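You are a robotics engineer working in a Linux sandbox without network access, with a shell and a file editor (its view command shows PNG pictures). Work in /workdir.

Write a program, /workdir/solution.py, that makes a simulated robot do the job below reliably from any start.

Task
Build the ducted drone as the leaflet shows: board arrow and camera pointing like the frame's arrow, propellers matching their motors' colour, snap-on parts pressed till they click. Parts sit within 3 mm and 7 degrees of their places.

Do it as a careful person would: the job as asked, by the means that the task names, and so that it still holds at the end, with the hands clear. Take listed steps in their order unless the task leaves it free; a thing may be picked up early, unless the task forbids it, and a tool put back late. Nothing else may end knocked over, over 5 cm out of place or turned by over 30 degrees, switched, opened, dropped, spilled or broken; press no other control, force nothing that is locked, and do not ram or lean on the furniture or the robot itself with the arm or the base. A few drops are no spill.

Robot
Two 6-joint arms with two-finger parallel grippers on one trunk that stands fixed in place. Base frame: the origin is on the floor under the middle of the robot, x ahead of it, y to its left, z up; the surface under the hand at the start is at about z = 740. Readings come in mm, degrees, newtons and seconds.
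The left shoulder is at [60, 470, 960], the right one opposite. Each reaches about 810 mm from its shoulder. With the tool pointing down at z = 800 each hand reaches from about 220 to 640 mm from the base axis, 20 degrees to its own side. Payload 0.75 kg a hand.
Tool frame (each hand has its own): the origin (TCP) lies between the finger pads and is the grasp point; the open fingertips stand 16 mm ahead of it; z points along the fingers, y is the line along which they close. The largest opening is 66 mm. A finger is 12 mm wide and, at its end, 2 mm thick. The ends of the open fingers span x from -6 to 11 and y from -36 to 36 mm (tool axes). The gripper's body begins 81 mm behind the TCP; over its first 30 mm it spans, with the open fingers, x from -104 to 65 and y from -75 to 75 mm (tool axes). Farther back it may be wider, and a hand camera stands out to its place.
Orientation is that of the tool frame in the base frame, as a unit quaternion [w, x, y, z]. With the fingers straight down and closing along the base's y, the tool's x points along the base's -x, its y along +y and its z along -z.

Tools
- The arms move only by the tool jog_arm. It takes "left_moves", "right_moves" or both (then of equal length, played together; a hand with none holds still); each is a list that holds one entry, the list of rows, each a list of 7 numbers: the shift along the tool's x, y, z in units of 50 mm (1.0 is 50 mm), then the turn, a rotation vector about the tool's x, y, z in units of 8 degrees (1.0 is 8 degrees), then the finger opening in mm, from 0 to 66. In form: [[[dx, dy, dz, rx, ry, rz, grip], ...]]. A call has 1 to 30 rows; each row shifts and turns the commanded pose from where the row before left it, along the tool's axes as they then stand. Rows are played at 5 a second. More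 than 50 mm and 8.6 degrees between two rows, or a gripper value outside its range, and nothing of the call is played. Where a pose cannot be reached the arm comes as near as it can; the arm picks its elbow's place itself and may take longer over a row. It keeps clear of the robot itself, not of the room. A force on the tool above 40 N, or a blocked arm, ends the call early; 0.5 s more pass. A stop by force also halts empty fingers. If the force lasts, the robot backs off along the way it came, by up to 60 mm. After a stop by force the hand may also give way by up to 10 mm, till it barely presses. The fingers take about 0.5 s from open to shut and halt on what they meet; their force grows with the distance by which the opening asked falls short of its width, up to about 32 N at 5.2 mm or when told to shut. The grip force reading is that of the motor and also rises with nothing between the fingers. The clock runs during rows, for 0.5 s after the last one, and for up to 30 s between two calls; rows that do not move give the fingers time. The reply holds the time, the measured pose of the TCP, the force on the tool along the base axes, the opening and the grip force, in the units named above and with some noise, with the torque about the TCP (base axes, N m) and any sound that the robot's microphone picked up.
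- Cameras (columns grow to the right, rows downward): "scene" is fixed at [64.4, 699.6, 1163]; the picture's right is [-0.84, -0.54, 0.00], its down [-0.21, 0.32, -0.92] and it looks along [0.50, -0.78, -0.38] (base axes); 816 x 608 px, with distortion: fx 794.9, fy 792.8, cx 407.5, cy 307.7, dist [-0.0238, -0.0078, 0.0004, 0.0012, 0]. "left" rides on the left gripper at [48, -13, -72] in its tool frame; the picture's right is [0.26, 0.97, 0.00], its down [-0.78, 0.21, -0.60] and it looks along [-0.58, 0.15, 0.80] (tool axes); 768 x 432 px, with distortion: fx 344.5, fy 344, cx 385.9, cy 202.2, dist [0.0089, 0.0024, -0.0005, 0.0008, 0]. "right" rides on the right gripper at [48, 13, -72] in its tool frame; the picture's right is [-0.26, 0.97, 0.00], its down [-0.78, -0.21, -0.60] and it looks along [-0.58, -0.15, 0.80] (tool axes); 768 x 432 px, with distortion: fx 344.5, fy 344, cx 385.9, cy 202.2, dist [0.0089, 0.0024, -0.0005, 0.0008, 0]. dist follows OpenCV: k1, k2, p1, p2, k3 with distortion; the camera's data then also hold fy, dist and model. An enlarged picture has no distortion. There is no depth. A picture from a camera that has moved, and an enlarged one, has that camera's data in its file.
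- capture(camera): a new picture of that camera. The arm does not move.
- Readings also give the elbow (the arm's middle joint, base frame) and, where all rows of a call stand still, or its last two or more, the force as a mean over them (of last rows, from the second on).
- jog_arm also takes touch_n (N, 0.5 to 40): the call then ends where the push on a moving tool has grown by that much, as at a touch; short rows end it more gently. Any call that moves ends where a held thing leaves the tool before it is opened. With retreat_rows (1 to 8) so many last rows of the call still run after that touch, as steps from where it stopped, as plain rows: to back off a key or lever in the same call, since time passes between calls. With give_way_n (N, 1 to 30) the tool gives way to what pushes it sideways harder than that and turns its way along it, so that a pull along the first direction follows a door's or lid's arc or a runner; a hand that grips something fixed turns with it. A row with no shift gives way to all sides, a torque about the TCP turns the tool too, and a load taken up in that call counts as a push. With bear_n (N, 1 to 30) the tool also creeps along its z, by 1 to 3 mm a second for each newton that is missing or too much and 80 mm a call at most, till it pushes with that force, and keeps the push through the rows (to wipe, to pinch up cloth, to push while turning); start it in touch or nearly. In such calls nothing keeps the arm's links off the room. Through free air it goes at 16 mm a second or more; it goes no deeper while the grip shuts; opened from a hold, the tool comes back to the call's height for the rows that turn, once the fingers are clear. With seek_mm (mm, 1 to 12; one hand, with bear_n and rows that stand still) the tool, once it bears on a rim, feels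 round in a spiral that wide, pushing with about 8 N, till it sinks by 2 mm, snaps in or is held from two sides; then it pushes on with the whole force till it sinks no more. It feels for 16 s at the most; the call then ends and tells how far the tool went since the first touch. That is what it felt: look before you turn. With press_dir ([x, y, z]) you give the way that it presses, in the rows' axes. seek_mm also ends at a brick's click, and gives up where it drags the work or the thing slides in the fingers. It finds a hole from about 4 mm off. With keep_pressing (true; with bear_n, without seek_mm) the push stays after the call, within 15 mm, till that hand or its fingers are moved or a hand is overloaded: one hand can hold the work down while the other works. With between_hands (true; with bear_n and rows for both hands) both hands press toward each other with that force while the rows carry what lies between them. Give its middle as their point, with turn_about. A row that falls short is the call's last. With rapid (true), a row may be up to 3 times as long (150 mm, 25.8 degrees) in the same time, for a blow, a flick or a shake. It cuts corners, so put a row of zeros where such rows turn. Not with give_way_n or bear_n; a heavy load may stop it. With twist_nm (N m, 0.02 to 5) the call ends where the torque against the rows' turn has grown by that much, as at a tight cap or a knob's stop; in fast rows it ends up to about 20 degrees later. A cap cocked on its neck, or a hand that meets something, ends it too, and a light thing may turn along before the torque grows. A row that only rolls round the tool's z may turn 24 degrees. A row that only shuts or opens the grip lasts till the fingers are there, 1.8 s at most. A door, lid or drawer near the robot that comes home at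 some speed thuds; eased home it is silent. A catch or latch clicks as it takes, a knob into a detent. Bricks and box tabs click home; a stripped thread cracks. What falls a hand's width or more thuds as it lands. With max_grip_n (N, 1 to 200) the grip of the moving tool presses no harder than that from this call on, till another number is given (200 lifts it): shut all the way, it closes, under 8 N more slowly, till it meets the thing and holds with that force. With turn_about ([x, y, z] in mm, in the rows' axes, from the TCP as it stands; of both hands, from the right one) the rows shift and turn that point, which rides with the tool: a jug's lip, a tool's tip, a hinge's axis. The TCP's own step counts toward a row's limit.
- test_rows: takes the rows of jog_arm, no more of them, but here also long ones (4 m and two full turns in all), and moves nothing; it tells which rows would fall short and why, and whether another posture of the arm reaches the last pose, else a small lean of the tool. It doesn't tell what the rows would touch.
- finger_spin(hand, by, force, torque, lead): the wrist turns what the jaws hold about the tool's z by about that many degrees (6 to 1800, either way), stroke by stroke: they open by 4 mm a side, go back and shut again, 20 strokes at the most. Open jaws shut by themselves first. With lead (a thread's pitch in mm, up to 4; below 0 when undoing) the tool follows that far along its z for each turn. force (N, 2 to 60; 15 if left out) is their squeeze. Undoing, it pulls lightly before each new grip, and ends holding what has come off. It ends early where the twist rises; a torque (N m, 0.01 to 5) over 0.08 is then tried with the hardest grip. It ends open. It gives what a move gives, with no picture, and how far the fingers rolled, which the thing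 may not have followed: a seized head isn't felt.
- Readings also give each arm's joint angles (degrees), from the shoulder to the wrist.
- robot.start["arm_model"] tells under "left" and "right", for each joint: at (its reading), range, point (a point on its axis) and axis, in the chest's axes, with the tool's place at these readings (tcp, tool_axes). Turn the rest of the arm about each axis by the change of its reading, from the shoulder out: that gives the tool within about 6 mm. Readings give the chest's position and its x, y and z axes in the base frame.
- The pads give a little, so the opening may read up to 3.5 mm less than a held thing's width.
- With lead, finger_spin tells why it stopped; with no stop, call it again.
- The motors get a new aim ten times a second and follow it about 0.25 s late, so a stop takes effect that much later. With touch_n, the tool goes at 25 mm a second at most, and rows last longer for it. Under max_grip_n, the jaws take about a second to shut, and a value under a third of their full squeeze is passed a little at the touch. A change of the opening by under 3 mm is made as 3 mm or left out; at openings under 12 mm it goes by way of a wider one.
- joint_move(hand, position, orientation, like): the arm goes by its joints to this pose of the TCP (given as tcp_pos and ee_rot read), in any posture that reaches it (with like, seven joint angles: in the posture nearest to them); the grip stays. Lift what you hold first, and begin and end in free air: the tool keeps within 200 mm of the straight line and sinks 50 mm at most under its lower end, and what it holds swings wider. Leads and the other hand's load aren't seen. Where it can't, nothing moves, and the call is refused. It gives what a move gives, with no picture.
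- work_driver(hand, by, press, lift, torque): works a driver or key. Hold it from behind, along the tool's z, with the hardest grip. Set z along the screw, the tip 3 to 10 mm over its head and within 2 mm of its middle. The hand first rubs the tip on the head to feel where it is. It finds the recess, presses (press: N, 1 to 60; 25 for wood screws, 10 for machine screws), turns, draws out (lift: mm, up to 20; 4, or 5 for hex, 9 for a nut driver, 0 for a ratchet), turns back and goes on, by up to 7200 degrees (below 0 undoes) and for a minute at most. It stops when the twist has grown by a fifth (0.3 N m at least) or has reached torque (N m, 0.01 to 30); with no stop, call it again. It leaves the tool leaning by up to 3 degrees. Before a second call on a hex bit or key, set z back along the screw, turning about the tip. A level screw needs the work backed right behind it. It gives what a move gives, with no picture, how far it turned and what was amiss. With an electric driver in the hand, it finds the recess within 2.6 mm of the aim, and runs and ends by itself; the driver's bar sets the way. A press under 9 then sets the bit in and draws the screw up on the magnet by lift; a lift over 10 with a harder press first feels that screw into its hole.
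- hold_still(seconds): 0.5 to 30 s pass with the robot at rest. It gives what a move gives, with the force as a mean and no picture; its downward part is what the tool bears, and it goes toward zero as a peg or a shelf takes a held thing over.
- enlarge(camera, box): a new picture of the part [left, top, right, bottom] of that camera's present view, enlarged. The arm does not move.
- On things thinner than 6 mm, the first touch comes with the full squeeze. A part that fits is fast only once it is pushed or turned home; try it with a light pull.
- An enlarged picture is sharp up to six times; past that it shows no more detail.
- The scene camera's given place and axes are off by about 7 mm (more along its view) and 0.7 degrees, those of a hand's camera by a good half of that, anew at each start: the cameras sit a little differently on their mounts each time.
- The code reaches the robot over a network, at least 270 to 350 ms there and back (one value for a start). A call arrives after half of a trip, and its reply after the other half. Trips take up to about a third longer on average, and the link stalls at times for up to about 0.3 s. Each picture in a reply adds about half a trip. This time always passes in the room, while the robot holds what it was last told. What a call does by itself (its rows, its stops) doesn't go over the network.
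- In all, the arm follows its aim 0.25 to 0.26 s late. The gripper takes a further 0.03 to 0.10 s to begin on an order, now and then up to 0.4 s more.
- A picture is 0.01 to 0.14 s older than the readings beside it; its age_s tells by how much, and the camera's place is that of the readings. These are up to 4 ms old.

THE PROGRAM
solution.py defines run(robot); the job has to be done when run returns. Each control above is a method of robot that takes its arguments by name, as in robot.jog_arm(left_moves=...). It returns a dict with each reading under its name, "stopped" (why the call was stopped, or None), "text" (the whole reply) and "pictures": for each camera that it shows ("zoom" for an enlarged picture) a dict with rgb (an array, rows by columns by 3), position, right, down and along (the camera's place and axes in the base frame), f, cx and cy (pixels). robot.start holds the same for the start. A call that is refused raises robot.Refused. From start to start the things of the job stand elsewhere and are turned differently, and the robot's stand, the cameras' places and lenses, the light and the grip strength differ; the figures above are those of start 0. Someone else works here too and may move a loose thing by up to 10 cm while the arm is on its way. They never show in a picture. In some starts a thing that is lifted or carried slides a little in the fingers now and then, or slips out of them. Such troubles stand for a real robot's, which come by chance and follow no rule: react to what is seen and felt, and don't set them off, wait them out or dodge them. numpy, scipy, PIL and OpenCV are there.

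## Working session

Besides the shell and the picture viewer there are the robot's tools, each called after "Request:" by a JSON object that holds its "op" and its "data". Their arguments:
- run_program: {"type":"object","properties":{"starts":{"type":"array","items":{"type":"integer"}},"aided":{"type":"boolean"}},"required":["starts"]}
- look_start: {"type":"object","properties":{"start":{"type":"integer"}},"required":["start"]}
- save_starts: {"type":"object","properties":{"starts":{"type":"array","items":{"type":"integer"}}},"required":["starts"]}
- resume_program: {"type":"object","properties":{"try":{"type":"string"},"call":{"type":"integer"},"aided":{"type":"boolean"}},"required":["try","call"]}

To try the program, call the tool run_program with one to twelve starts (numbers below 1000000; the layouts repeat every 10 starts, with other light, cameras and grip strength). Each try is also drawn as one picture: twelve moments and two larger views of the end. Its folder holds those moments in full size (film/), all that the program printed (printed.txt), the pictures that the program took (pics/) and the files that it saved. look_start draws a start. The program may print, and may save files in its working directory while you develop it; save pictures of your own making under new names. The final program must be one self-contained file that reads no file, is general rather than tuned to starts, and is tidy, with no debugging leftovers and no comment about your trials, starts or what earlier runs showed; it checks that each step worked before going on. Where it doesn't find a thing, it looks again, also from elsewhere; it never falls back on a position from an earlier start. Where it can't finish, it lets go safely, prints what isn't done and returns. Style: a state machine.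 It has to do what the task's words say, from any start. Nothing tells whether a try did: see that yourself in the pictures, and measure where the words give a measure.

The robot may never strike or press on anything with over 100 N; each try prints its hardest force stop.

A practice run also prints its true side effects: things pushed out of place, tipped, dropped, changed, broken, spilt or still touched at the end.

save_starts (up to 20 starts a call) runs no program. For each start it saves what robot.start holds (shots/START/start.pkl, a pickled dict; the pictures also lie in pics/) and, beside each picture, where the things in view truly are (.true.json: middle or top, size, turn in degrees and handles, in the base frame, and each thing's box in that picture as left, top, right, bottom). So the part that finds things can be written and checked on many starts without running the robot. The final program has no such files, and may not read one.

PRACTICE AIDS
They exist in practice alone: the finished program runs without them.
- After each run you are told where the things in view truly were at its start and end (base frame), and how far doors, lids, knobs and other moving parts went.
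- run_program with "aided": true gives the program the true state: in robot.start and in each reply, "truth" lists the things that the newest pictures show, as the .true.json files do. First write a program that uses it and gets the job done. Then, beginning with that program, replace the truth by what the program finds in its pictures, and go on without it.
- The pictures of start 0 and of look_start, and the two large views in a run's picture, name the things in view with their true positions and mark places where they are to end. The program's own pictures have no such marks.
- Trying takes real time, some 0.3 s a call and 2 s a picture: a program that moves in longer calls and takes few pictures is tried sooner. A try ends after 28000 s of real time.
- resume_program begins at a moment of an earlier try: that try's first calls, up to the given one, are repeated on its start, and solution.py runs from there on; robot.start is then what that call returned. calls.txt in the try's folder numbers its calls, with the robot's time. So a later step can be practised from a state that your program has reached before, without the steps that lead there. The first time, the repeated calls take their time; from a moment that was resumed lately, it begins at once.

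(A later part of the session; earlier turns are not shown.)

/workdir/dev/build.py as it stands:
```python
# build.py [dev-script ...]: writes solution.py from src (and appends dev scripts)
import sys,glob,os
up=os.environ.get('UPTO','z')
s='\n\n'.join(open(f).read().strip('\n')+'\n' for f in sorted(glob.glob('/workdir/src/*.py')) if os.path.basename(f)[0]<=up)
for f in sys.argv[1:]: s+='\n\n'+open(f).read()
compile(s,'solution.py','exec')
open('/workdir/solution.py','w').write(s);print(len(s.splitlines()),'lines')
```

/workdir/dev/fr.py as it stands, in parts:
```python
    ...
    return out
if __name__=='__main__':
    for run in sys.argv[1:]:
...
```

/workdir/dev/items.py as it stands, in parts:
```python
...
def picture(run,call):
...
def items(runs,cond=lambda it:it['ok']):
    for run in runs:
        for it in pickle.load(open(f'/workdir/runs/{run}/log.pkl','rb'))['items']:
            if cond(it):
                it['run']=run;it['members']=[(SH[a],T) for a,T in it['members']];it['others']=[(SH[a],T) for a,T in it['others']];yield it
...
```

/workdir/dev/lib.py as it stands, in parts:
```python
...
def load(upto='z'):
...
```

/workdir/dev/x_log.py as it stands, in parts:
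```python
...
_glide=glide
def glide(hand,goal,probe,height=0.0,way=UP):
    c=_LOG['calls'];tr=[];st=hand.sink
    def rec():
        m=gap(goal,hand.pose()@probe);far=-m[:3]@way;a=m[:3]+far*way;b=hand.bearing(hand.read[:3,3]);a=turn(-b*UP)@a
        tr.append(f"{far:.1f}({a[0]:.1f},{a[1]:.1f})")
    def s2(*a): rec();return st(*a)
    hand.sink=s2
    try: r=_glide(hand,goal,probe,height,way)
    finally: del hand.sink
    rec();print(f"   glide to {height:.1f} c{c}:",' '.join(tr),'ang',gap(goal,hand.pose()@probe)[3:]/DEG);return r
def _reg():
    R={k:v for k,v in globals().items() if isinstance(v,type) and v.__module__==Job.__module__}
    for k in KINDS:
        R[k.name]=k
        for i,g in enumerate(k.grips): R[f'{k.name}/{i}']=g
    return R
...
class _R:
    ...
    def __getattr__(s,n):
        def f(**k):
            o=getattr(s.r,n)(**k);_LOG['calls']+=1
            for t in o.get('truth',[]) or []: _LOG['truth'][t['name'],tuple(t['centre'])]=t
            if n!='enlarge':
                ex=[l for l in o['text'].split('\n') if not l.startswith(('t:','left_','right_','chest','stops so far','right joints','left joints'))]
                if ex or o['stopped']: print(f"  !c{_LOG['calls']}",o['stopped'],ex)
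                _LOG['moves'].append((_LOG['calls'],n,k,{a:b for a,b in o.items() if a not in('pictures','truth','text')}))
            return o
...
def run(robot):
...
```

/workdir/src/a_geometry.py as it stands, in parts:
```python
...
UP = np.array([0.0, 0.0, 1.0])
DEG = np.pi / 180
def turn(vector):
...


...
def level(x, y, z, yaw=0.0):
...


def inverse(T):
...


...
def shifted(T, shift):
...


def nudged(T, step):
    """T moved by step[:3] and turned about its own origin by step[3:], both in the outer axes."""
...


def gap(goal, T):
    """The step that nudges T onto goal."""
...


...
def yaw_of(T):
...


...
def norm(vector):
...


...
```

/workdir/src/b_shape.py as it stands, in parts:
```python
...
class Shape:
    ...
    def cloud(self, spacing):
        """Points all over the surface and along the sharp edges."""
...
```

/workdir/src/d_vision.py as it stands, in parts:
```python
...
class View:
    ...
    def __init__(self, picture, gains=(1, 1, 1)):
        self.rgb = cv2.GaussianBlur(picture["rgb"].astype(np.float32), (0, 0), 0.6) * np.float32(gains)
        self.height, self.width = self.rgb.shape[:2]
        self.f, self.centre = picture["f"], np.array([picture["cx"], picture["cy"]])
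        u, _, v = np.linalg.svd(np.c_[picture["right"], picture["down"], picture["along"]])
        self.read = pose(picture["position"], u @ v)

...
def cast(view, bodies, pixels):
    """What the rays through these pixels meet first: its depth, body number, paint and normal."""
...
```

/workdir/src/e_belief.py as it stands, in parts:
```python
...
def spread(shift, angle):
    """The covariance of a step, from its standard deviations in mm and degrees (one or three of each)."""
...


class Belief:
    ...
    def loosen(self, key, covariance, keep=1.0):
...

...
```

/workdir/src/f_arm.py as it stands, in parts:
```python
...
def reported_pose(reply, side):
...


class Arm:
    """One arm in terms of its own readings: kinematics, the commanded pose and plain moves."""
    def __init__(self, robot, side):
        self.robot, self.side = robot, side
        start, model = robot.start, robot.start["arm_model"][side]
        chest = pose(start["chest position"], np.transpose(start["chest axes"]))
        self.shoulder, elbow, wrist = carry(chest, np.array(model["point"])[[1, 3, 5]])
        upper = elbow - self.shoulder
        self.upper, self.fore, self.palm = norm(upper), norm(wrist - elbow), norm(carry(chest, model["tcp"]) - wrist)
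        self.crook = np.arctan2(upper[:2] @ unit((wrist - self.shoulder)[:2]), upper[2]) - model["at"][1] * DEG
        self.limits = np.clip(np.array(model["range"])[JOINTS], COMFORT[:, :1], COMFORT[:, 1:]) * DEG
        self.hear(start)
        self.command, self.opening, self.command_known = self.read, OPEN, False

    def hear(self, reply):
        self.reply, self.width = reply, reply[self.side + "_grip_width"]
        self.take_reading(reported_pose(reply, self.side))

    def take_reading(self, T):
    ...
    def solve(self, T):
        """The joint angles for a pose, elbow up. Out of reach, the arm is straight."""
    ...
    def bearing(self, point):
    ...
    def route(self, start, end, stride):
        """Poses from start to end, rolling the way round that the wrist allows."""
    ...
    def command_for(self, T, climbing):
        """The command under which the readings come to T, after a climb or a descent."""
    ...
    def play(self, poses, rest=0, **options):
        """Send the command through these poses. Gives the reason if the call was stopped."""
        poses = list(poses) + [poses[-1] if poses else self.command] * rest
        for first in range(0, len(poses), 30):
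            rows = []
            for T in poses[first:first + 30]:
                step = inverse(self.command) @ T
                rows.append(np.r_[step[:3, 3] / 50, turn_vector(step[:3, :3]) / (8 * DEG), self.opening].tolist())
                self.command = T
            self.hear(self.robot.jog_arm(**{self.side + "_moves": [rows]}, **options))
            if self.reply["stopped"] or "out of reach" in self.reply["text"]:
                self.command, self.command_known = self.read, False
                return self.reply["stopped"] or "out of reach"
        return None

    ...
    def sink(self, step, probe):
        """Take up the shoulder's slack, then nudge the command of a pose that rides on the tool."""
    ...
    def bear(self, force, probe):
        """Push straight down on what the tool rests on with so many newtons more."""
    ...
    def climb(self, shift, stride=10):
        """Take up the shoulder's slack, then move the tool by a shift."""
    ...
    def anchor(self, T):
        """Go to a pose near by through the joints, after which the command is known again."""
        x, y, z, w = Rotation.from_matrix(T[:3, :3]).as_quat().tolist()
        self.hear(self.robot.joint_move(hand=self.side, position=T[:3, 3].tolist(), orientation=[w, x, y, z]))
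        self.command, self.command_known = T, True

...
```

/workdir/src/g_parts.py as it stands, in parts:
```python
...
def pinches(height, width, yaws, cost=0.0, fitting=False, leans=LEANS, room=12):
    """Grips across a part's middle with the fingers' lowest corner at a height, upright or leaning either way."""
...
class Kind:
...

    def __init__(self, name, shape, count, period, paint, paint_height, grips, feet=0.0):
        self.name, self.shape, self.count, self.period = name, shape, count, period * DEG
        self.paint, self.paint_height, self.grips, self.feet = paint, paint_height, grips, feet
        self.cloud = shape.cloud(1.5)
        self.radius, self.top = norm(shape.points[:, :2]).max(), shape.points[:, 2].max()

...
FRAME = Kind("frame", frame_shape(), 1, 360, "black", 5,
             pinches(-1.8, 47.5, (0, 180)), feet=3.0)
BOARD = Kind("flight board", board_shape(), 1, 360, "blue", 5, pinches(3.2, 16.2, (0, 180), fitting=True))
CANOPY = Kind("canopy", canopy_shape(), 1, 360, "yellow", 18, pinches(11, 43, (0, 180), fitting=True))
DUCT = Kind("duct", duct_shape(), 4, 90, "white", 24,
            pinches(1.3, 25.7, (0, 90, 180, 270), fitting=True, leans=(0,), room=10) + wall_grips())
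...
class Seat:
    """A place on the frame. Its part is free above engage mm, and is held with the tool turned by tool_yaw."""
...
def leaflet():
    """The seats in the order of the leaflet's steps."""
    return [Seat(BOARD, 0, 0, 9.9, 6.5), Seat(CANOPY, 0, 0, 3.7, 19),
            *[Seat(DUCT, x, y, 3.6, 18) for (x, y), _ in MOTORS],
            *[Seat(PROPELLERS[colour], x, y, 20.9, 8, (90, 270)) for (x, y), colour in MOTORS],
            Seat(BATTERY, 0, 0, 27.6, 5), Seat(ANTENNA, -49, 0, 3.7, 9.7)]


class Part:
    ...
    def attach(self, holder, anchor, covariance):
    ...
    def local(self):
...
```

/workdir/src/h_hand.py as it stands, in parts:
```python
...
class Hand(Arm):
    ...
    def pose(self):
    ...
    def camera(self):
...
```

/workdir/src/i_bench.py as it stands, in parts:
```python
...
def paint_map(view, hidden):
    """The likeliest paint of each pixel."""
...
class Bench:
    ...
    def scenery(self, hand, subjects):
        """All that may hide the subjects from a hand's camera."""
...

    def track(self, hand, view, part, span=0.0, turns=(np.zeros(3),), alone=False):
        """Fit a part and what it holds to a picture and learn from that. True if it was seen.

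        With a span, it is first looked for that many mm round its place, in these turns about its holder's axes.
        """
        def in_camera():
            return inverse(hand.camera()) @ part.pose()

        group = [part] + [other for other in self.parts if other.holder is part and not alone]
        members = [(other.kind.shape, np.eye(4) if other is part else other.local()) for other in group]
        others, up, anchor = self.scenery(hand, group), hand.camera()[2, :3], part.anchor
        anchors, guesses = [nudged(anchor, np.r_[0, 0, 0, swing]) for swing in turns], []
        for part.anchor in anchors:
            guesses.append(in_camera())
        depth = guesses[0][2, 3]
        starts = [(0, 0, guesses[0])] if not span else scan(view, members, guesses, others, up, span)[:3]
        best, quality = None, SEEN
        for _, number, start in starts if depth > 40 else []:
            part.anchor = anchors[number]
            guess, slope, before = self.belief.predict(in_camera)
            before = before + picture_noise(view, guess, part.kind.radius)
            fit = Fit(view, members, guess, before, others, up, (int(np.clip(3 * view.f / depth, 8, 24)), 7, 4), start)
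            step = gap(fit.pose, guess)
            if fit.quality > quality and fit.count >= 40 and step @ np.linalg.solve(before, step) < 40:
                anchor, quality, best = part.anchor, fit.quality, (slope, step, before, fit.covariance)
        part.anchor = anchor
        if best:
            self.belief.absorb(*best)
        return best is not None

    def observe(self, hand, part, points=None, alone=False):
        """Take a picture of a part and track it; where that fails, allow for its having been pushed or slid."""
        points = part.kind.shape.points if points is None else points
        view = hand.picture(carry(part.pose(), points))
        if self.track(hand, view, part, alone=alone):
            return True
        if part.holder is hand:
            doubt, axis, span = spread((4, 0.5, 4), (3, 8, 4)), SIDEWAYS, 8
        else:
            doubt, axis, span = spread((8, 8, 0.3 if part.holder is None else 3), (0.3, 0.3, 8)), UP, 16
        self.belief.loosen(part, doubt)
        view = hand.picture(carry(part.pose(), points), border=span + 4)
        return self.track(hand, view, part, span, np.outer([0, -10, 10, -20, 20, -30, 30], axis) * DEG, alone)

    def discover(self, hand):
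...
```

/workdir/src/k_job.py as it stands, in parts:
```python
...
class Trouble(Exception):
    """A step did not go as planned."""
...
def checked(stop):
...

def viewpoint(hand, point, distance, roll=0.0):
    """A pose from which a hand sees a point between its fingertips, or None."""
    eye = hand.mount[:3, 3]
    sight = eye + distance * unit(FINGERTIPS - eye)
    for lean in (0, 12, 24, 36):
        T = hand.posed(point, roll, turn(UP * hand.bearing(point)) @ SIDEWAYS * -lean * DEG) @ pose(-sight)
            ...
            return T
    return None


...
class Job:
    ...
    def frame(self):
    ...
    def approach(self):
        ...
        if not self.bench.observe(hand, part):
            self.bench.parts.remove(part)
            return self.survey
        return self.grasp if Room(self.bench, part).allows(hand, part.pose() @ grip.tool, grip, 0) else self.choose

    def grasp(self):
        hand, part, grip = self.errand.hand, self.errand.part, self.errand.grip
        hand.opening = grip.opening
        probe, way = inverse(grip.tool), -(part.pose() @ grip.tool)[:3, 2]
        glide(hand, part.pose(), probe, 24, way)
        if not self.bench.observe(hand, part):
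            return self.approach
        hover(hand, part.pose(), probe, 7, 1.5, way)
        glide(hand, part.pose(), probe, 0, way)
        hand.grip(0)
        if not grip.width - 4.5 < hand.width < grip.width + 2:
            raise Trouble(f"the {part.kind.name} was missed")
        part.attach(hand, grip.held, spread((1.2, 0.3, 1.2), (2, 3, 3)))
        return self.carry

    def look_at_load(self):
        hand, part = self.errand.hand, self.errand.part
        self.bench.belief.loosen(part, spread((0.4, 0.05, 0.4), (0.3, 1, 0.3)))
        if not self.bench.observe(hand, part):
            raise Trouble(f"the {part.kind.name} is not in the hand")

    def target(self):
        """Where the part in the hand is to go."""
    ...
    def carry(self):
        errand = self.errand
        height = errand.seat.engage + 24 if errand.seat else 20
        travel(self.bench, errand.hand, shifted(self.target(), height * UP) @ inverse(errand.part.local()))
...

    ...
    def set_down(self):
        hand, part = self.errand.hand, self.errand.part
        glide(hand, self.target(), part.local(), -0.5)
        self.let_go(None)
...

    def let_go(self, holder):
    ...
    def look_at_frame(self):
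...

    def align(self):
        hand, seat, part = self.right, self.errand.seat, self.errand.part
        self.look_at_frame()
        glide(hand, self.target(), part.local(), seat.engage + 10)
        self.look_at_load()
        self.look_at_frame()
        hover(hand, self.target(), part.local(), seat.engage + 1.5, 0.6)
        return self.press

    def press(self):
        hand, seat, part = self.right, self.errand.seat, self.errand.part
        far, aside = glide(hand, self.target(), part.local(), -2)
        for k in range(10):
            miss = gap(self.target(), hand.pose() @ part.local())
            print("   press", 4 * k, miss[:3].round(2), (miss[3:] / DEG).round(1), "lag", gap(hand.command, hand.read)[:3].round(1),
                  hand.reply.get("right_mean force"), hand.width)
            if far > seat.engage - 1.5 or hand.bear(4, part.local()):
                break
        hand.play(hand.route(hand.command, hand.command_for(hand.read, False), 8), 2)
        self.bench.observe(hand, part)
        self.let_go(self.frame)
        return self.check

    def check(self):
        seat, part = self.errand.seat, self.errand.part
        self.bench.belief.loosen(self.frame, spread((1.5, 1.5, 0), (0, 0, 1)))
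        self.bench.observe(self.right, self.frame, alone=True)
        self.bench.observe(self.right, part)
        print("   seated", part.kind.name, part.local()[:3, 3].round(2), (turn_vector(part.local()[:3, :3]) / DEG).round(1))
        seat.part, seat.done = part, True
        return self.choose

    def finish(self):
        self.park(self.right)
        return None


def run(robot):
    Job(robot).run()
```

```bash
cd /workdir; cat dev/x_fric2.py dev/fr4.py dev/fr5.py dev/lib.py; ls runs/006_start0 runs/005_start0 runs/004_start0 | head -40
```

```text
import pickle
def run(robot):
    a=Arm(robot,'right');L=[];rng=np.random.default_rng(1);probe=pose(FINGERTIPS) if 'FINGERTIPS' in globals() else pose((3.65,0,16))
    a.anchor(a.posed(np.array([410,-175,860.])))
    play=a.play
    def kicked(poses,rest=0):
        T=poses[-1];return play(poses[:-1]+[T@level(0,0,0,1.5*DEG),T],rest)
    def jm(poses,rest=0): a.anchor(poses[-1])
    def cart(miss,g,turning):
        m=miss.copy();m[:2]*=g
        if not turning or norm(m[3:])<0.8*DEG: m[3:]=0
        return play(a.route(a.command,nudged(a.command@probe,m)@inverse(probe),4),1)
    def cartj(miss,g,turning):
        m=miss.copy();m[:2]*=g
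        if not turning or norm(m[3:])<0.8*DEG: m[3:]=0
        T=nudged(a.command@probe,m)@inverse(probe)
        side=turn(UP*a.bearing(T[:3,3]))[:,1];e=miss[:3]@side;lead=(T[:3,3]-a.read[:3,3])@side
        if abs(e)>0.35 and lead*np.sign(e)<0.9+abs(e)*g: T=shifted(T,side*(np.sign(e)*(0.9+abs(e)*g)-lead))
        return play(a.route(a.command,T,4),1)
    for rep in range(4):
      for tag in ('joint','kick','jm','cart1','cart.6','cartj'):
        p=[(410,-175,810),(470,-130,810),(360,-250,810),(520,-90,815)][rep];lean=turn(UP*a.bearing(np.array(p)))@SIDEWAYS*-(0,0,0,15)[rep]*DEG
        goal=a.posed(np.array(p,float)+rng.uniform(-5,5,3),rng.uniform(-.5,.5),lean)
        T=shifted(goal,np.r_[rng.uniform(-3,3,2),22]);a.play=play
        a.play(a.route(a.command,a.command_for(shifted(T,20*UP),True),20)+a.route(shifted(T,20*UP),a.command_for(T,False),10),2)
        a.play={'kick':kicked,'jm':jm}.get(tag,play);tr=[]
        for k in range(20):
            miss=gap(goal@probe,a.read@probe);tr.append(np.r_[turn(-UP*a.bearing(goal[:3,3]))@miss[:3],norm(miss[3:])/DEG])
            if miss[2]>-0.5: break
            far=-miss[2];miss[2]=-2
            if tag=='cartj': cartj(miss,0.7,far>10)
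            elif tag.startswith('cart'): cart(miss,float(tag[4:]),far>10)
            else: a.steer(miss,probe)
        L.append((tag,rep,np.array(tr)));pickle.dump(L,open('fric.pkl','wb'))
import sys;sys.path.insert(0,'dev')
from lib import *
class Rb: pass
rb=Rb();rb.start=pickle.load(open('shots/1/start.pkl','rb'));a=Arm(rb,'right')
L=pickle.load(open('runs/010_start1/fric.pkl','rb'))
S=[l for l in L if l[0]=='stair']
for l in S[14:62]:
    c=a.forward(l[1][-1]);g=gap(l[4],c);R=turn(-a.bearing(c[:3,3])*UP)
    print(R@g[:3],R@g[3:]/DEG,'solve',(l[2]-S[0][1][-1])/DEG,'rep',l[3]-S[0][1][-1]/DEG)
import pickle,sys,numpy as np
np.set_printoptions(precision=2,suppress=True,linewidth=200)
L=sum((pickle.load(open(f'runs/{r}/fric.pkl','rb')) for r in sys.argv[1:]),[])
for tag in dict.fromkeys(l[0] for l in L):
    print(tag.ljust(8),*[f"rep{rep} {np.sqrt((np.concatenate([l[2][-5:] for l in L if l[0]==tag and l[1]==rep])**2).mean(0))[[0,1,3]]} dz sd {np.concatenate([np.diff(l[2][-6:,2]) for l in L if l[0]==tag and l[1]==rep]).std():.2f} |" for rep in sorted({l[1] for l in L})])
import glob,pickle,sys,os,json
def load(upto='z'):
    return ''.join(open(f).read() for f in sorted(glob.glob('/workdir/src/*.py')) if os.path.basename(f)[0]<=upto)
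exec(compile(load(os.environ.get('UPTO','z')),'src','exec'))
np.set_printoptions(precision=2,suppress=True,linewidth=200)
from PIL import Image
def draw(view,fits=(),outlines=(),label='',scale=1):
    im=np.clip(view.rgb,0,255).astype(np.uint8)
    if scale!=1: im=cv2.resize(im,None,fx=scale,fy=scale,interpolation=cv2.INTER_CUBIC)
    def dots(px,hits):
        for p,h in zip(px,hits):
            q=(p+.5)*scale-.5
            cv2.circle(im,(int(round(q[0]*8)),int(round(q[1]*8))),6,(0,255,0) if h>.35 else (255,0,255),-1,cv2.LINE_AA,3)
    for f in fits:
        if hasattr(f,'outline'): dots(f.outline.pixels,f.hits)
    for o in outlines: dots(o.pixels,np.ones(len(o.pixels)))
    cv2.putText(im,label,(4,16),0,.55,(255,255,0),1,cv2.LINE_AA)
    return im
def montage(ims,path,cols=2,w=None):
    if w: ims=[cv2.resize(i,(w,int(i.shape[0]*w/i.shape[1])),interpolation=cv2.INTER_AREA) for i in ims]
    h=max(i.shape[0] for i in ims);w=max(i.shape[1] for i in ims);rows=(len(ims)+cols-1)//cols
    W=np.zeros((h*rows,w*cols,3),np.uint8)
    for i,im in enumerate(ims): W[i//cols*h:i//cols*h+im.shape[0],i%cols*w:i%cols*w+im.shape[1]]=im
    Image.fromarray(W).save(path)
def crop(im,px,m=25,scale=1):
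    lo=np.maximum(px.min(0)*scale-m,0).astype(int);hi=(px.max(0)*scale+m).astype(int)
    return im[lo[1]:hi[1],lo[0]:hi[0]]
runs/004_start0:
calls.txt
film
film.png
log.pkl
pics
printed.txt
solution.py

runs/005_start0:
calls.txt
film
film.png
pics
pics.pkl
printed.txt
solution.py

runs/006_start0:
calls.txt
film
film.png
pics
pics.pkl
printed.txt
solution.py
```

```bash
cd /workdir; cat > dev/jt.py <<'EOF'
# jt.py run a b: commanded vs read joints
import sys;sys.path.insert(0,'dev')
from lib import *
class Rb: pass
def history(run):
    rb=Rb();rb.start=pickle.load(open('/workdir/shots/%d/start.pkl'%(int(run.split('start')[1])%10),'rb'));A={s:Arm(rb,s) for s in('left','right')};C={}
    for c,n,k,o in pickle.load(open(f'/workdir/runs/{run}/log.pkl','rb'))['moves']:
        if n=='joint_move':
            s=k['hand'];w,x,y,z=k['orientation'];C[s]=pose(k['position'],Rotation.from_quat([x,y,z,w]).as_matrix());nr=0
        elif n=='jog_arm':
            s='left' if 'left_moves' in k else 'right';nr=len(k[s+'_moves'][0])
            for r in k[s+'_moves'][0]: C[s]=C[s]@pose(np.array(r[:3])*50,turn(np.array(r[3:6])*8*DEG))
        else: continue
        R=reported_pose(o,s)
        if o['stopped']: C[s]=R
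        yield c,s,nr,A[s],C[s],R,o
if __name__=='__main__':
    last=None
    for c,s,nr,a,C,R,o in history(sys.argv[1]):
        qc,q=a.solve(C)/DEG,a.solve(R)/DEG
        if int(sys.argv[2])<=c<=int(sys.argv[3]):
            Rm=turn(-UP*a.bearing(R[:3,3]))
            print(c,nr,'dcmd',(qc-last[0])[[0,1,2,4]],'dq',(q-last[1])[[0,1,2,4]],'lead',(qc-q)[[0,1,2,4]],'dp',Rm@(R[:3,3]-last[2][:3,3]))
        last=qc,q,R
EOF
python3 dev/jt.py 013_start0 140 186
```

```text
142 2 dcmd [ 0.02 -0.19  1.49 -2.36] dq [-0.06  0.01  0.84 -1.93] lead [-0.15 -0.39  0.2  -0.63] dp [ 1.25 -0.53 -3.6 ]
143 2 dcmd [-0.1   0.1   0.66 -0.77] dq [ 0.    0.05  0.54 -0.7 ] lead [-0.25 -0.34  0.32 -0.69] dp [-1.27 -0.11 -2.7 ]
144 2 dcmd [-0.07  0.2   0.3  -0.5 ] dq [-0.14  0.37  0.21 -0.58] lead [-0.18 -0.51  0.41 -0.61] dp [-0.4 -1.1 -3.8]
145 2 dcmd [ 0.01  0.14  0.21 -0.35] dq [-0.04  0.32  0.1  -0.41] lead [-0.13 -0.69  0.53 -0.56] dp [-0.12 -0.29 -2.9 ]
146 2 dcmd [ 0.03  0.15  0.19 -0.34] dq [-0.    0.03  0.34 -0.36] lead [-0.1  -0.56  0.39 -0.54] dp [-1.06 -0.02 -1.6 ]
147 2 dcmd [ 0.03  0.18  0.01 -0.19] dq [ 0.01  0.08  0.04 -0.12] lead [-0.07 -0.46  0.36 -0.61] dp [-0.08  0.06 -0.8 ]
150 2 dcmd [ 0.03  0.35 -0.03 -0.32] dq [ 0.02  0.45  0.23 -0.79] lead [-0.05 -0.56  0.11 -0.15] dp [-0.14 -0.01 -4.5 ]
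151 2 dcmd [ 0.03  0.25 -0.   -0.25] dq [-0.05  0.07  0.12 -0.33] lead [ 0.02 -0.37 -0.01 -0.07] dp [ 0.15 -0.13 -1.  ]
152 2 dcmd [ 0.04  0.24  0.03 -0.27] dq [-0.01  0.15  0.12 -0.28] lead [ 0.08 -0.29 -0.11 -0.06] dp [-0.35 -0.1  -1.7 ]
153 2 dcmd [ 0.05  0.27 -0.03 -0.24] dq [-0.    0.23 -0.01  0.03] lead [ 0.12 -0.25 -0.13 -0.33] dp [-0.77 -0.14 -1.8 ]
154 3 dcmd [-0.12 -2.69 -0.46  1.6 ] dq [ 0.   -0.92 -0.05  1.4 ] lead [-0.   -2.02 -0.55 -0.13] dp [-1.75  0.56  7.4 ]
155 4 dcmd [ 0.02  1.85 -0.65  0.04] dq [ 0.03 -0.01 -0.12 -0.15] lead [-0.02 -0.16 -1.08  0.06] dp [ 1.39 -0.52  0.6 ]
156 2 dcmd [ 0.05  0.4  -0.21 -0.2 ] dq [-0.04  0.27 -0.19 -0.33] lead [ 0.08 -0.03 -1.09  0.19] dp [ 1.65 -0.21 -1.3 ]
157 2 dcmd [ 0.07  0.22  0.06 -0.28] dq [ 0.05  0.21 -0.09 -0.23] lead [ 0.1  -0.02 -0.95  0.14] dp [ 0.76  0.28 -1.3 ]
158 2 dcmd [ 0.05  0.16  0.18 -0.34] dq [ 0.01  0.27 -0.15 -0.22] lead [ 0.13 -0.13 -0.62  0.03] dp [ 1.   -0.05 -1.5 ]
159 2 dcmd [ 0.06  0.08  0.34 -0.41] dq [ 0.17  0.14  0.   -0.4 ] lead [ 0.02 -0.19 -0.28  0.01] dp [ 0.94  1.43 -1.1 ]
160 2 dcmd [-0.06 -0.1   0.67 -0.58] dq [ 0.03 -0.03  0.61 -0.68] lead [-0.06 -0.26 -0.21  0.12] dp [-1.64  0.07 -2.2 ]
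161 2 dcmd [ 0.06 -2.62 -0.37  1.07] dq [ 0.07 -1.02  0.07  0.59] lead [-0.07 -1.86 -0.65  0.6 ] dp [0.59 0.55 7.8 ]
162 3 dcmd [-0.09  1.7  -0.63  0.97] dq [-0.03  0.14 -0.73  1.57] lead [-0.14 -0.3  -0.55 -0.  ] dp [-0.97 -0.22  1.8 ]
163 2 dcmd [-0.07  0.28  0.19 -0.47] dq [ 0.04  0.16  0.1  -0.37] lead [-0.25 -0.18 -0.47 -0.1 ] dp [ 0.13  0.15 -1.7 ]
164 2 dcmd [-0.08  0.21  0.2  -0.41] dq [-0.03  0.29 -0.03 -0.26] lead [-0.3  -0.26 -0.25 -0.24] dp [ 0.23 -0.19 -2.2 ]
165 2 dcmd [-0.07  0.14  0.22 -0.36] dq [-0.08  0.05  0.09 -0.5 ] lead [-0.28 -0.17 -0.12 -0.1 ] dp [ 0.98 -0.7  -0.7 ]
166 2 dcmd [-0.02  0.04  0.4  -0.45] dq [ 0.01  0.17  0.3  -0.37] lead [-0.3  -0.3  -0.02 -0.18] dp [-1.29  0.17 -2.6 ]
167 2 dcmd [-0.03  0.16  0.18 -0.34] dq [-0.04  0.    0.44 -0.44] lead [-0.29 -0.14 -0.28 -0.08] dp [-1.46 -0.34 -1.8 ]
168 2 dcmd [-0.01  0.21 -0.06 -0.15] dq [-0.02  0.32 -0.01  0.05] lead [-0.28 -0.24 -0.34 -0.28] dp [-1.13 -0.1  -2.5 ]
169 3 dcmd [ 0.28 -2.86 -0.27  1.72] dq [ 0.01 -1.2  -0.08  1.65] lead [-0.01 -1.9  -0.52 -0.21] dp [-1.5   0.08  9.8 ]
170 3 dcmd [-0.01  1.83 -0.77  0.05] dq [-0.01  0.03 -0.27  0.03] lead [-0.01 -0.1  -1.02 -0.19] dp [ 1.66 -0.35  0.9 ]
171 2 dcmd [ 0.02  0.45 -0.2  -0.25] dq [-0.03  0.44 -0.39 -0.2 ] lead [ 0.04 -0.09 -0.84 -0.24] dp [ 1.98  0.03 -1.9 ]
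172 2 dcmd [ 0.02  0.22  0.1  -0.33] dq [ 0.01  0.19  0.01 -0.19] lead [ 0.05 -0.05 -0.74 -0.37] dp [ 0.06  0.08 -1.5 ]
173 2 dcmd [ 0.01  0.2   0.11 -0.3 ] dq [-0.01  0.43 -0.12 -0.31] lead [ 0.07 -0.28 -0.51 -0.36] dp [ 0.58 -0.09 -2.9 ]
174 2 dcmd [ 0.02  0.15  0.19 -0.35] dq [ 0.01  0.18  0.   -0.18] lead [ 0.08 -0.31 -0.32 -0.53] dp [ 0.06  0.08 -1.4 ]
175 2 dcmd [ 0.01  0.14  0.2  -0.34] dq [ 0.03  0.1   0.06 -0.52] lead [ 0.06 -0.27 -0.18 -0.35] dp [ 1.12  0.24 -1.  ]
176 2 dcmd [-0.   -0.09  0.4  -0.31] dq [-0.01  0.04 -0.06 -0.09] lead [ 0.07 -0.4   0.28 -0.57] dp [ 0.59 -0.23 -0.1 ]
177 2 dcmd [-0.07 -2.48 -0.86  1.75] dq [ 0.01 -1.    0.14  1.07] lead [-0.01 -1.88 -0.73  0.11] dp [-1.66  0.35  7.3 ]
178 4 dcmd [-0.01  1.59  0.31 -0.82] dq [ 0.01  0.03 -0.04 -0.57] lead [-0.03 -0.32 -0.38 -0.13] dp [ 2.15 -0.24  0.  ]
179 2 dcmd [-0.01  0.62  0.07  0.12] dq [ 0.03  0.54  0.05 -0.09] lead [-0.07 -0.24 -0.36  0.08] dp [-1.7 -0.  -4.6]
180 2 dcmd [ 0.01  0.33  0.33 -0.65] dq [-0.05  0.49 -0.11 -0.17] lead [-0.02 -0.41  0.07 -0.4 ] dp [-0.21 -0.09 -3.5 ]
181 2 dcmd [ 0.01  0.23  0.26 -0.49] dq [ 0.03  0.08  0.13 -0.42] lead [-0.04 -0.26  0.21 -0.48] dp [ 0.36 -0.04 -1.1 ]
182 2 dcmd [ 0.02  0.16  0.32 -0.48] dq [-0.03 -0.02  0.07 -0.19] lead [ 0.01 -0.07  0.46 -0.76] dp [ 0.28  0.02 -0.1 ]
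183 2 dcmd [ 0.01  0.14  0.36 -0.5 ] dq [-0.01  0.03  0.1  -0.38] lead [ 0.03  0.03  0.72 -0.88] dp [ 0.56  0.05 -0.6 ]
184 2 dcmd [ 0.01  0.01  0.58 -0.58] dq [ 0.01 -0.35  0.72 -1.09] lead [ 0.03  0.39  0.58 -0.37] dp [0. 0. 0.]
185 2 dcmd [-0.01  0.73 -0.87  1.58] dq [ 0.04  0.26 -0.52  0.78] lead [-0.01  0.86  0.23  0.43] dp [0.06 0.08 0.  ]
186 2 dcmd [-0.04  0.48 -0.37  0.81] dq [-0.07  0.2  -0.43  0.66] lead [0.02 1.15 0.28 0.58] dp [0.  0.  0.1]
```

```bash
cd /workdir; cp -r src /tmp/src_v13; python3 - <<'EOF'
import re
def sub(f,a,b,n=1):
    s=open('src/'+f).read();assert s.count(a)>=1,(f,a);open('src/'+f,'w').write(s.replace(a,b,n))
# --- arm
sub('f_arm.py','''        poses = list(poses) + [poses[-1] if poses else self.command] * rest
        for first in range(0, len(poses), 30):
            rows = []
            for T in poses[first:first + 30]:
''','''        path = [self.command]
        for T in poses:
            last, step = path[-1], gap(T, path[-1])
            count = int(max(norm(step[:3]) / 45, norm(step[3:]) / (8 * DEG))) + 1
            path += [nudged(last, step * (k + 1) / count) for k in range(count)]
        path = path[1:] + path[-1:] * rest
        for first in range(0, len(path), 30):
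            rows = []
            for T in path[first:first + 30]:
''')
sub('f_arm.py','''        self.hear(start)
''','''        self.clicks = 0
        self.hear(start)
''')
sub('f_arm.py','''        self.take_reading(reported_pose(reply, self.side))
''','''        self.clicks += sum("snap" in line or "click" in line
                           for line in reply.get("text", "").splitlines() if line.startswith("heard"))
        self.take_reading(reported_pose(reply, self.side))
''')
# --- job
s=open('src/k_job.py').read()
a=s.index('def glide(');b=s.index('def viewpoint(')
s=s[:a]+'''def glide(hand, goal, probe, height=0.0, way=UP, guided=-np.inf):
    """Bring a pose that rides on the tool down a way until it is at a height over its goal or meets something.

    Even steps keep the joints sliding, which makes them follow best. Below the guided height the parts steer it.
    Gives how far from the goal it is along the way, and how far beside the way.
    """
    trail = []
    while True:
        miss = gap(goal, hand.pose() @ probe)
        far = -miss[:3] @ way
        aside = miss[:3] + far * way
        trail.append(far)
        if far < height + 1 or len(trail) > 50 or (len(trail) > 4 and trail[-4] - far < 1):
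            return far, norm(aside)
        twist = miss[3:] * (far > max(height, guided) + 9 and norm(miss[3:]) > 0.8 * DEG)
        stride = 2 if far < height + 18 else 4
        checked(hand.sink(np.r_[0.58 * aside * (far > guided) - stride * way, twist], probe))


def run_up(hand, height, way=UP):
    """Get ready for another glide from this much higher up, with the joints already moving down."""
    start = shifted(hand.read, height * way)
    checked(hand.climb((height + 12) * way))
    checked(hand.play(hand.route(hand.command, hand.command_for(start, False), 8), 2))


'''+s[b:]
a=s.index('    def grasp(self):');b=s.index('    def look_at_load(')
s=s[:a]+'''    def grasp(self):
        hand, part, grip = self.errand.hand, self.errand.part, self.errand.grip
        hand.opening = grip.opening
        probe, way = inverse(grip.tool), -(part.pose() @ grip.tool)[:3, 2]
        glide(hand, part.pose(), probe, 26, way)
        if not self.bench.observe(hand, part):
            return self.approach
        for _ in range(3):
            if glide(hand, part.pose(), probe, 7, way)[1] < 1.8:
                break
            run_up(hand, 18, way)
        glide(hand, part.pose(), probe, 0, way)
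        hand.grip(0)
        if not grip.width - 4.5 < hand.width < grip.width + 2:
            raise Trouble(f"the {part.kind.name} was missed")
        part.attach(hand, grip.held, spread((1.2, 0.3, 1.2), (2, 3, 3)))
        return self.carry

'''+s[b:]
s=s.replace('height = errand.seat.engage + 24 if errand.seat else 20','height = errand.seat.engage + 32 if errand.seat else 20')
s=s.replace('glide(hand, self.target(), part.local(), -0.5)','glide(hand, self.target(), part.local(), -1)')
a=s.index('    def align(self):');b=s.index('    def finish(')
s=s[:a]+'''    def align(self):
        hand, seat, part = self.right, self.errand.seat, self.errand.part
        seat.tries += 1
        if seat.tries > 12:
            raise Trouble(f"the {part.kind.name} does not go on")
        self.look_at_frame()
        glide(hand, self.target(), part.local(), seat.engage + 16)
        self.look_at_load()
        self.look_at_frame()
        far, aside = glide(hand, self.target(), part.local(), seat.engage + 1.5)
        if aside < 0.6 + 0.08 * seat.tries:
            hand.clicks = 0
            far, _ = glide(hand, self.target(), part.local(), -3, guided=seat.engage - 2)
            if far < seat.engage - 2:
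                return self.press
        run_up(hand, seat.engage + 26 - far)
        return self.align

    def press(self):
        hand, seat, part = self.right, self.errand.seat, self.errand.part
        for k in range(7 if part.kind is not BOARD else 1):
            if hand.clicks or hand.bear(4, part.local()):
                break
        self.clicked = hand.clicks
        hand.play(hand.route(hand.command, hand.command_for(hand.read, False), 8), 2)
        self.bench.belief.loosen(self.frame, spread((1.5, 1.5, 0), (0, 0, 1)))
        self.bench.observe(hand, self.frame)
        self.look_at_load()
        print("   held at seat", part.kind.name, hand.clicks, gap(part.pose(), self.target()) / [1, 1, 1, DEG, DEG, DEG], gap(inverse(self.frame.pose()) @ part.pose(), seat.place)[:3])
        self.let_go(self.frame)
        return self.check

    def check(self):
        seat, part = self.errand.seat, self.errand.part
        self.bench.belief.loosen(self.frame, spread((1.5, 1.5, 0), (0, 0, 1)))
        self.bench.belief.loosen(part, spread(1.5, 1.5))
        self.bench.observe(self.right, self.frame, without=part)
        self.bench.observe(self.right, part)
        print("   seated", part.kind.name, gap(part.local(), seat.place) / [1, 1, 1, DEG, DEG, DEG])
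        part.attach(self.frame, seat.place @ level(0, 0, 0, yaw_of(part.local())), spread(0.1, 0.3))
        seat.part, seat.done = part, True
        return self.choose

'''+s[b:]
s=s.replace('''            self.bench.parts.remove(part)
            return self.survey
''','''            self.bench.parts.remove(part)
            return self.survey
        if self.bench.orient(hand, part):
            return self.choose
''')
open('src/k_job.py','w').write(s)
sub('g_parts.py','Seat(CANOPY, 0, 0, 3.7, 19)','Seat(CANOPY, 0, 0, 3.7, 8)')
sub('g_parts.py','Seat(DUCT, x, y, 3.6, 18)','Seat(DUCT, x, y, 3.6, 17.3)')
# --- bench
sub('i_bench.py','turns=(np.zeros(3),), alone=False):','turns=(np.zeros(3),), without=None):')
sub('i_bench.py','if other.holder is part and not alone]','if other.holder is part and other is not without]')
sub('i_bench.py','''    def observe(self, hand, part, points=None, alone=False):
        """Take a picture of a part and track it; where that fails, allow for its having been pushed or slid."""
        points = part.kind.shape.points if points is None else points
        view = hand.picture(carry(part.pose(), points))
        if self.track(hand, view, part, alone=alone):
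''','''    def observe(self, hand, part, without=None):
        """Take a picture of a part and track it; where that fails, allow for its having been pushed or slid."""
        points = part.kind.shape.points
        view = hand.picture(carry(part.pose(), points))
        if self.track(hand, view, part, without=without):
''')
sub('i_bench.py','''axis) * DEG, alone)
''','''axis) * DEG, without)

    def orient(self, hand, part):
        """Of the turns in which a part has much the same outline, take the one whose paints are seen.

        True if that is not the turn it was thought to have.
        """
        if not part.kind.lookalikes:
            return False
        view = hand.picture(carry(part.pose(), part.kind.shape.points))
        pixels = np.mgrid[0:view.width:4, 0:view.height:4].reshape(2, -1).T
        seen = paint_map(view, np.zeros(view.rgb.shape[:2], bool))[pixels[:, 1], pixels[:, 0]]
        place, others = inverse(hand.camera()) @ part.pose(), self.scenery(hand, [part])
        turns = [level(0, 0, 0, angle * DEG) for angle in (0, *part.kind.lookalikes)]
        votes = [(cast(view, [(part.kind.shape, place @ T)] + others, pixels)[2] == seen).sum() for T in turns]
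        print("   votes", part.kind.name, np.array(votes) - max(votes))
        if np.argmax(votes):
            part.attach(part.holder, part.local() @ turns[np.argmax(votes)], spread((2, 2, 0.3), (0.2, 0.2, 4)))
            self.observe(hand, part)
        return np.argmax(votes) > 0
''')
sub('g_parts.py','paint_height, grips, feet=0.0):','paint_height, grips, feet=0.0, lookalikes=()):')
sub('g_parts.py','''        self.cloud = shape.cloud(1.5)
''','''        self.lookalikes, self.cloud = lookalikes, shape.cloud(1.5)
''')
sub('g_parts.py','''             pinches(-1.8, 47.5, (0, 180)), feet=3.0)''','''             pinches(-1.8, 47.5, (0, 180)), feet=3.0, lookalikes=(90, 180, 270))''')
sub('g_parts.py','pinches(3.2, 16.2, (0, 180), fitting=True))','pinches(3.2, 16.2, (0, 180), fitting=True),\n             lookalikes=(90, 180, 270))')
sub('g_parts.py','pinches(11, 43, (0, 180), fitting=True))','pinches(11, 43, (0, 180), fitting=True),\n              lookalikes=(180,))')
s=open('dev/x_log.py').read()
s=s.replace('def glide(hand,goal,probe,height=0.0,way=UP):','def glide(hand,goal,probe,height=0.0,way=UP,**k):').replace('r=_glide(hand,goal,probe,height,way)','r=_glide(hand,goal,probe,height,way,**k)')
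s=s.replace("'stops so far','right joints'","'stops so far','right joints'").replace("if not l.startswith((","if l.strip() and not l.strip().startswith((")
s=s.replace("def _reg():",'''_bear=Arm.bear
def _b(s,force,probe):
    a=s.read;r=_bear(s,force,probe);Rm=turn(-UP*s.bearing(a[:3,3]))
    print(f"   bear c{_LOG['calls']} moved",Rm@gap(s.read,a)[:3],'F',Rm@np.array(s.reply.get(s.side+'_mean force') or s.reply[s.side+'_force']),s.width,'clicks',s.clicks);return r
Arm.bear=_b
def _reg():''')
open('dev/x_log.py','w').write(s)
EOF
grep -n "stops so far" dev/x_log.py; python3 dev/build.py dev/x_log.py
```

```text
81:                ex=[l for l in o['text'].split('\n') if l.strip() and not l.strip().startswith(('t:','left_','right_','chest','stops so far','right joints','left joints'))]
1698 lines
```

Request:
{"op": "run_program", "data": {"starts": [0,1,2]}}

```text
start 0: the program ran to its end; ended at 1193 s after 931 calls; force stops 0; side effects: duct prop4 is still touched; picture: runs/014_start0/film.png
truly, at the start (base frame, mm): ducted drone frame middle [528.0, -92.0, 756.0], turned -90.0 degrees; flight board middle [426.0, -342.0, 746.0], turned -57.0 degrees; propeller duct middle [377.0, 72.0, 753.0], turned -97.0 degrees; propeller duct middle [385.0, -189.0, 753.0], turned -73.0 degrees; propeller duct middle [618.0, -285.0, 753.0], turned -90.0 degrees; propeller duct middle [545.0, 60.0, 753.0], turned -61.0 degrees; push-on propeller middle [428.0, 254.0, 748.0], turned -90.0 degrees; push-on propeller middle [579.0, 239.0, 748.0], turned -93.0 degrees; push-on propeller middle [636.0, 209.0, 748.0], turned -112.0 degrees; push-on propeller middle [521.0, 200.0, 748.0], turned -127.0 degrees; camera canopy middle [683.0, -406.0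, 754.0], turned -90.0 degrees; clip-in battery middle [515.0, -414.0, 749.0], turned -4.0 degrees; video antenna middle [708.0, 199.0, 762.0], turned -86.0 degrees; thumb nut middle [450.0, 337.0, 746.0], turned -90.0 degrees; thumb nut middle [508.0, 337.0, 746.0], turned -90.0 degrees; spacer middle [450.0, 387.0, 752.0], turned -90.0 degrees
truly, at the end (base frame, mm): ducted drone frame middle [418.0, -173.0, 756.0], turned -51.0 degrees; propeller duct middle [496.0, -184.0, 760.0], turned -143.0 degrees; propeller duct middle [412.0, -252.0, 760.0], turned -51.0 degrees; propeller duct middle [339.0, -161.0, 760.0], turned -51.0 degrees; propeller duct middle [423.0, -94.0, 760.0], turned -141.0 degrees; push-on propeller middle [428.0, 254.0, 748.0], turned -90.0 degrees; push-on propeller middle [579.0, 239.0, 748.0], turned -93.0 degrees; push-on propeller middle [636.0, 209.0, 748.0], turned -112.0 degrees; push-on propeller middle [410.0, -254.0, 797.0], turned 129.0 degrees; camera canopy middle [417.0, -173.0, 762.0], turned -51.0 degrees; clip-in battery middle [515.0, -414.0, 749.0], turned -4.0 degrees; video antenna middle [708.0, 199.0, 762.0], turned -86.0 degrees; spacer middle [450.0, 387.0, 752.0], turned -90.0 degrees; thumb nut middle [450.0, 337.0, 746.0], turned -90.0 degrees; spacer middle [508.0, 387.0, 752.0], turned -90.0 degrees; top plate middle [480.0, 475.0, 748.0], turned -95.0 degrees
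Trouble: the frame is not where it was

start 1: the program ran to its end; ended at 585 s after 429 calls; force stops 0; side effects: duct frame is still touched; duct ring2 is still touched; picture: runs/014_start1/film.png
truly, at the start (base frame, mm): ducted drone frame middle [569.0, -67.0, 756.0], turned -87.0 degrees; flight board middle [467.0, -438.0, 746.0], turned -65.0 degrees; propeller duct middle [441.0, 78.0, 753.0], turned -105.0 degrees; propeller duct middle [453.0, -256.0, 753.0], turned -80.0 degrees; propeller duct middle [599.0, -266.0, 753.0], turned -89.0 degrees; propeller duct middle [566.0, 97.0, 753.0], turned -68.0 degrees; push-on propeller middle [455.0, 263.0, 748.0], turned -86.0 degrees; push-on propeller middle [580.0, 255.0, 748.0], turned -115.0 degrees; push-on propeller middle [660.0, 179.0, 748.0], turned -108.0 degrees; push-on propeller middle [421.0, 207.0, 748.0], turned -87.0 degrees; camera canopy middle [583.0, -395.0, 754.0], turned -110.0 degrees; clip-in battery middle [502.0, -362.0, 749.0], turned 16.0 degrees; video antenna middle [722.0, 244.0, 762.0], turned -120.0 degrees; thumb nut middle [450.0, 337.0, 746.0], turned -90.0 degrees; spacer middle [450.0, 387.0, 752.0], turned -90.0 degrees; thumb nut middle [508.0, 337.0, 746.0], turned -90.0 degrees
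truly, at the end (base frame, mm): ducted drone frame middle [412.0, -175.0, 756.0], turned -48.0 degrees; propeller duct middle [441.0, 78.0, 753.0], turned -105.0 degrees; propeller duct middle [411.0, -254.0, 760.0], turned -50.0 degrees; propeller duct middle [599.0, -266.0, 753.0], turned -89.0 degrees; propeller duct middle [566.0, 97.0, 753.0], turned -68.0 degrees; push-on propeller middle [455.0, 263.0, 748.0], turned -86.0 degrees; push-on propeller middle [580.0, 255.0, 748.0], turned -115.0 degrees; push-on propeller middle [660.0, 179.0, 748.0], turned -108.0 degrees; push-on propeller middle [421.0, 207.0, 748.0], turned -87.0 degrees; camera canopy middle [413.0, -174.0, 761.0], turned 132.0 degrees; clip-in battery middle [502.0, -362.0, 749.0], turned 16.0 degrees; video antenna middle [722.0, 244.0, 762.0], turned -120.0 degrees; spacer middle [450.0, 387.0, 752.0], turned -90.0 degrees; thumb nut middle [450.0, 337.0, 746.0], turned -90.0 degrees; top plate middle [480.0, 475.0, 748.0], turned -95.0 degrees; spacer middle [508.0, 387.0, 752.0], turned -90.0 degrees
Trouble: the duct is not in the hand

start 2: the program ran to its end; ended at 1770 s after 1319 calls; force stops 0; side effects: duct prop2 is still touched; picture: runs/014_start2/film.png
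truly, at the start (base frame, mm): ducted drone frame middle [555.0, -118.0, 756.0], turned -95.0 degrees; flight board middle [468.0, -388.0, 746.0], turned -72.0 degrees; propeller duct middle [367.0, 0.0, 753.0], turned -73.0 degrees; propeller duct middle [372.0, -217.0, 753.0], turned -120.0 degrees; propeller duct middle [634.0, -310.0, 753.0], turned -91.0 degrees; propeller duct middle [654.0, 93.0, 753.0], turned -80.0 degrees; push-on propeller middle [460.0, 124.0, 748.0], turned -79.0 degrees; push-on propeller middle [676.0, 214.0, 748.0], turned -81.0 degrees; push-on propeller middle [601.0, 208.0, 748.0], turned -79.0 degrees; push-on propeller middle [462.0, 218.0, 748.0], turned -67.0 degrees; camera canopy middle [631.0, -398.0, 754.0], turned -104.0 degrees; clip-in battery middle [530.0, -399.0, 749.0], turned -4.0 degrees; video antenna middle [570.0, 135.0, 762.0], turned -122.0 degrees; thumb nut middle [450.0, 337.0, 746.0], turned -90.0 degrees; thumb nut middle [508.0, 337.0, 746.0], turned -90.0 degrees; spacer middle [450.0, 387.0, 752.0], turned -90.0 degrees
truly, at the end (base frame, mm): ducted drone frame middle [421.0, -175.0, 756.0], turned -50.0 degrees; propeller duct middle [416.0, -254.0, 760.0], turned -51.0 degrees; propeller duct middle [342.0, -165.0, 760.0], turned -141.0 degrees; propeller duct middle [499.0, -185.0, 760.0], turned -141.0 degrees; propeller duct middle [425.0, -96.0, 760.0], turned -140.0 degrees; push-on propeller middle [342.0, -165.0, 772.0], turned 129.0 degrees; push-on propeller middle [424.0, -96.0, 809.0], turned 130.0 degrees; push-on propeller middle [499.0, -185.0, 772.0], turned 129.0 degrees; push-on propeller middle [416.0, -254.0, 772.0], turned 130.0 degrees; camera canopy middle [420.0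, -175.0, 762.0], turned -50.0 degrees; clip-in battery middle [530.0, -399.0, 749.0], turned -4.0 degrees; video antenna middle [570.0, 135.0, 762.0], turned -122.0 degrees; spacer middle [450.0, 387.0, 752.0], turned -90.0 degrees; thumb nut middle [450.0, 337.0, 746.0], turned -90.0 degrees; top plate middle [480.0, 475.0, 748.0], turned -95.0 degrees; spacer middle [508.0, 387.0, 752.0], turned -90.0 degrees
Trouble: the frame is not where it was
```

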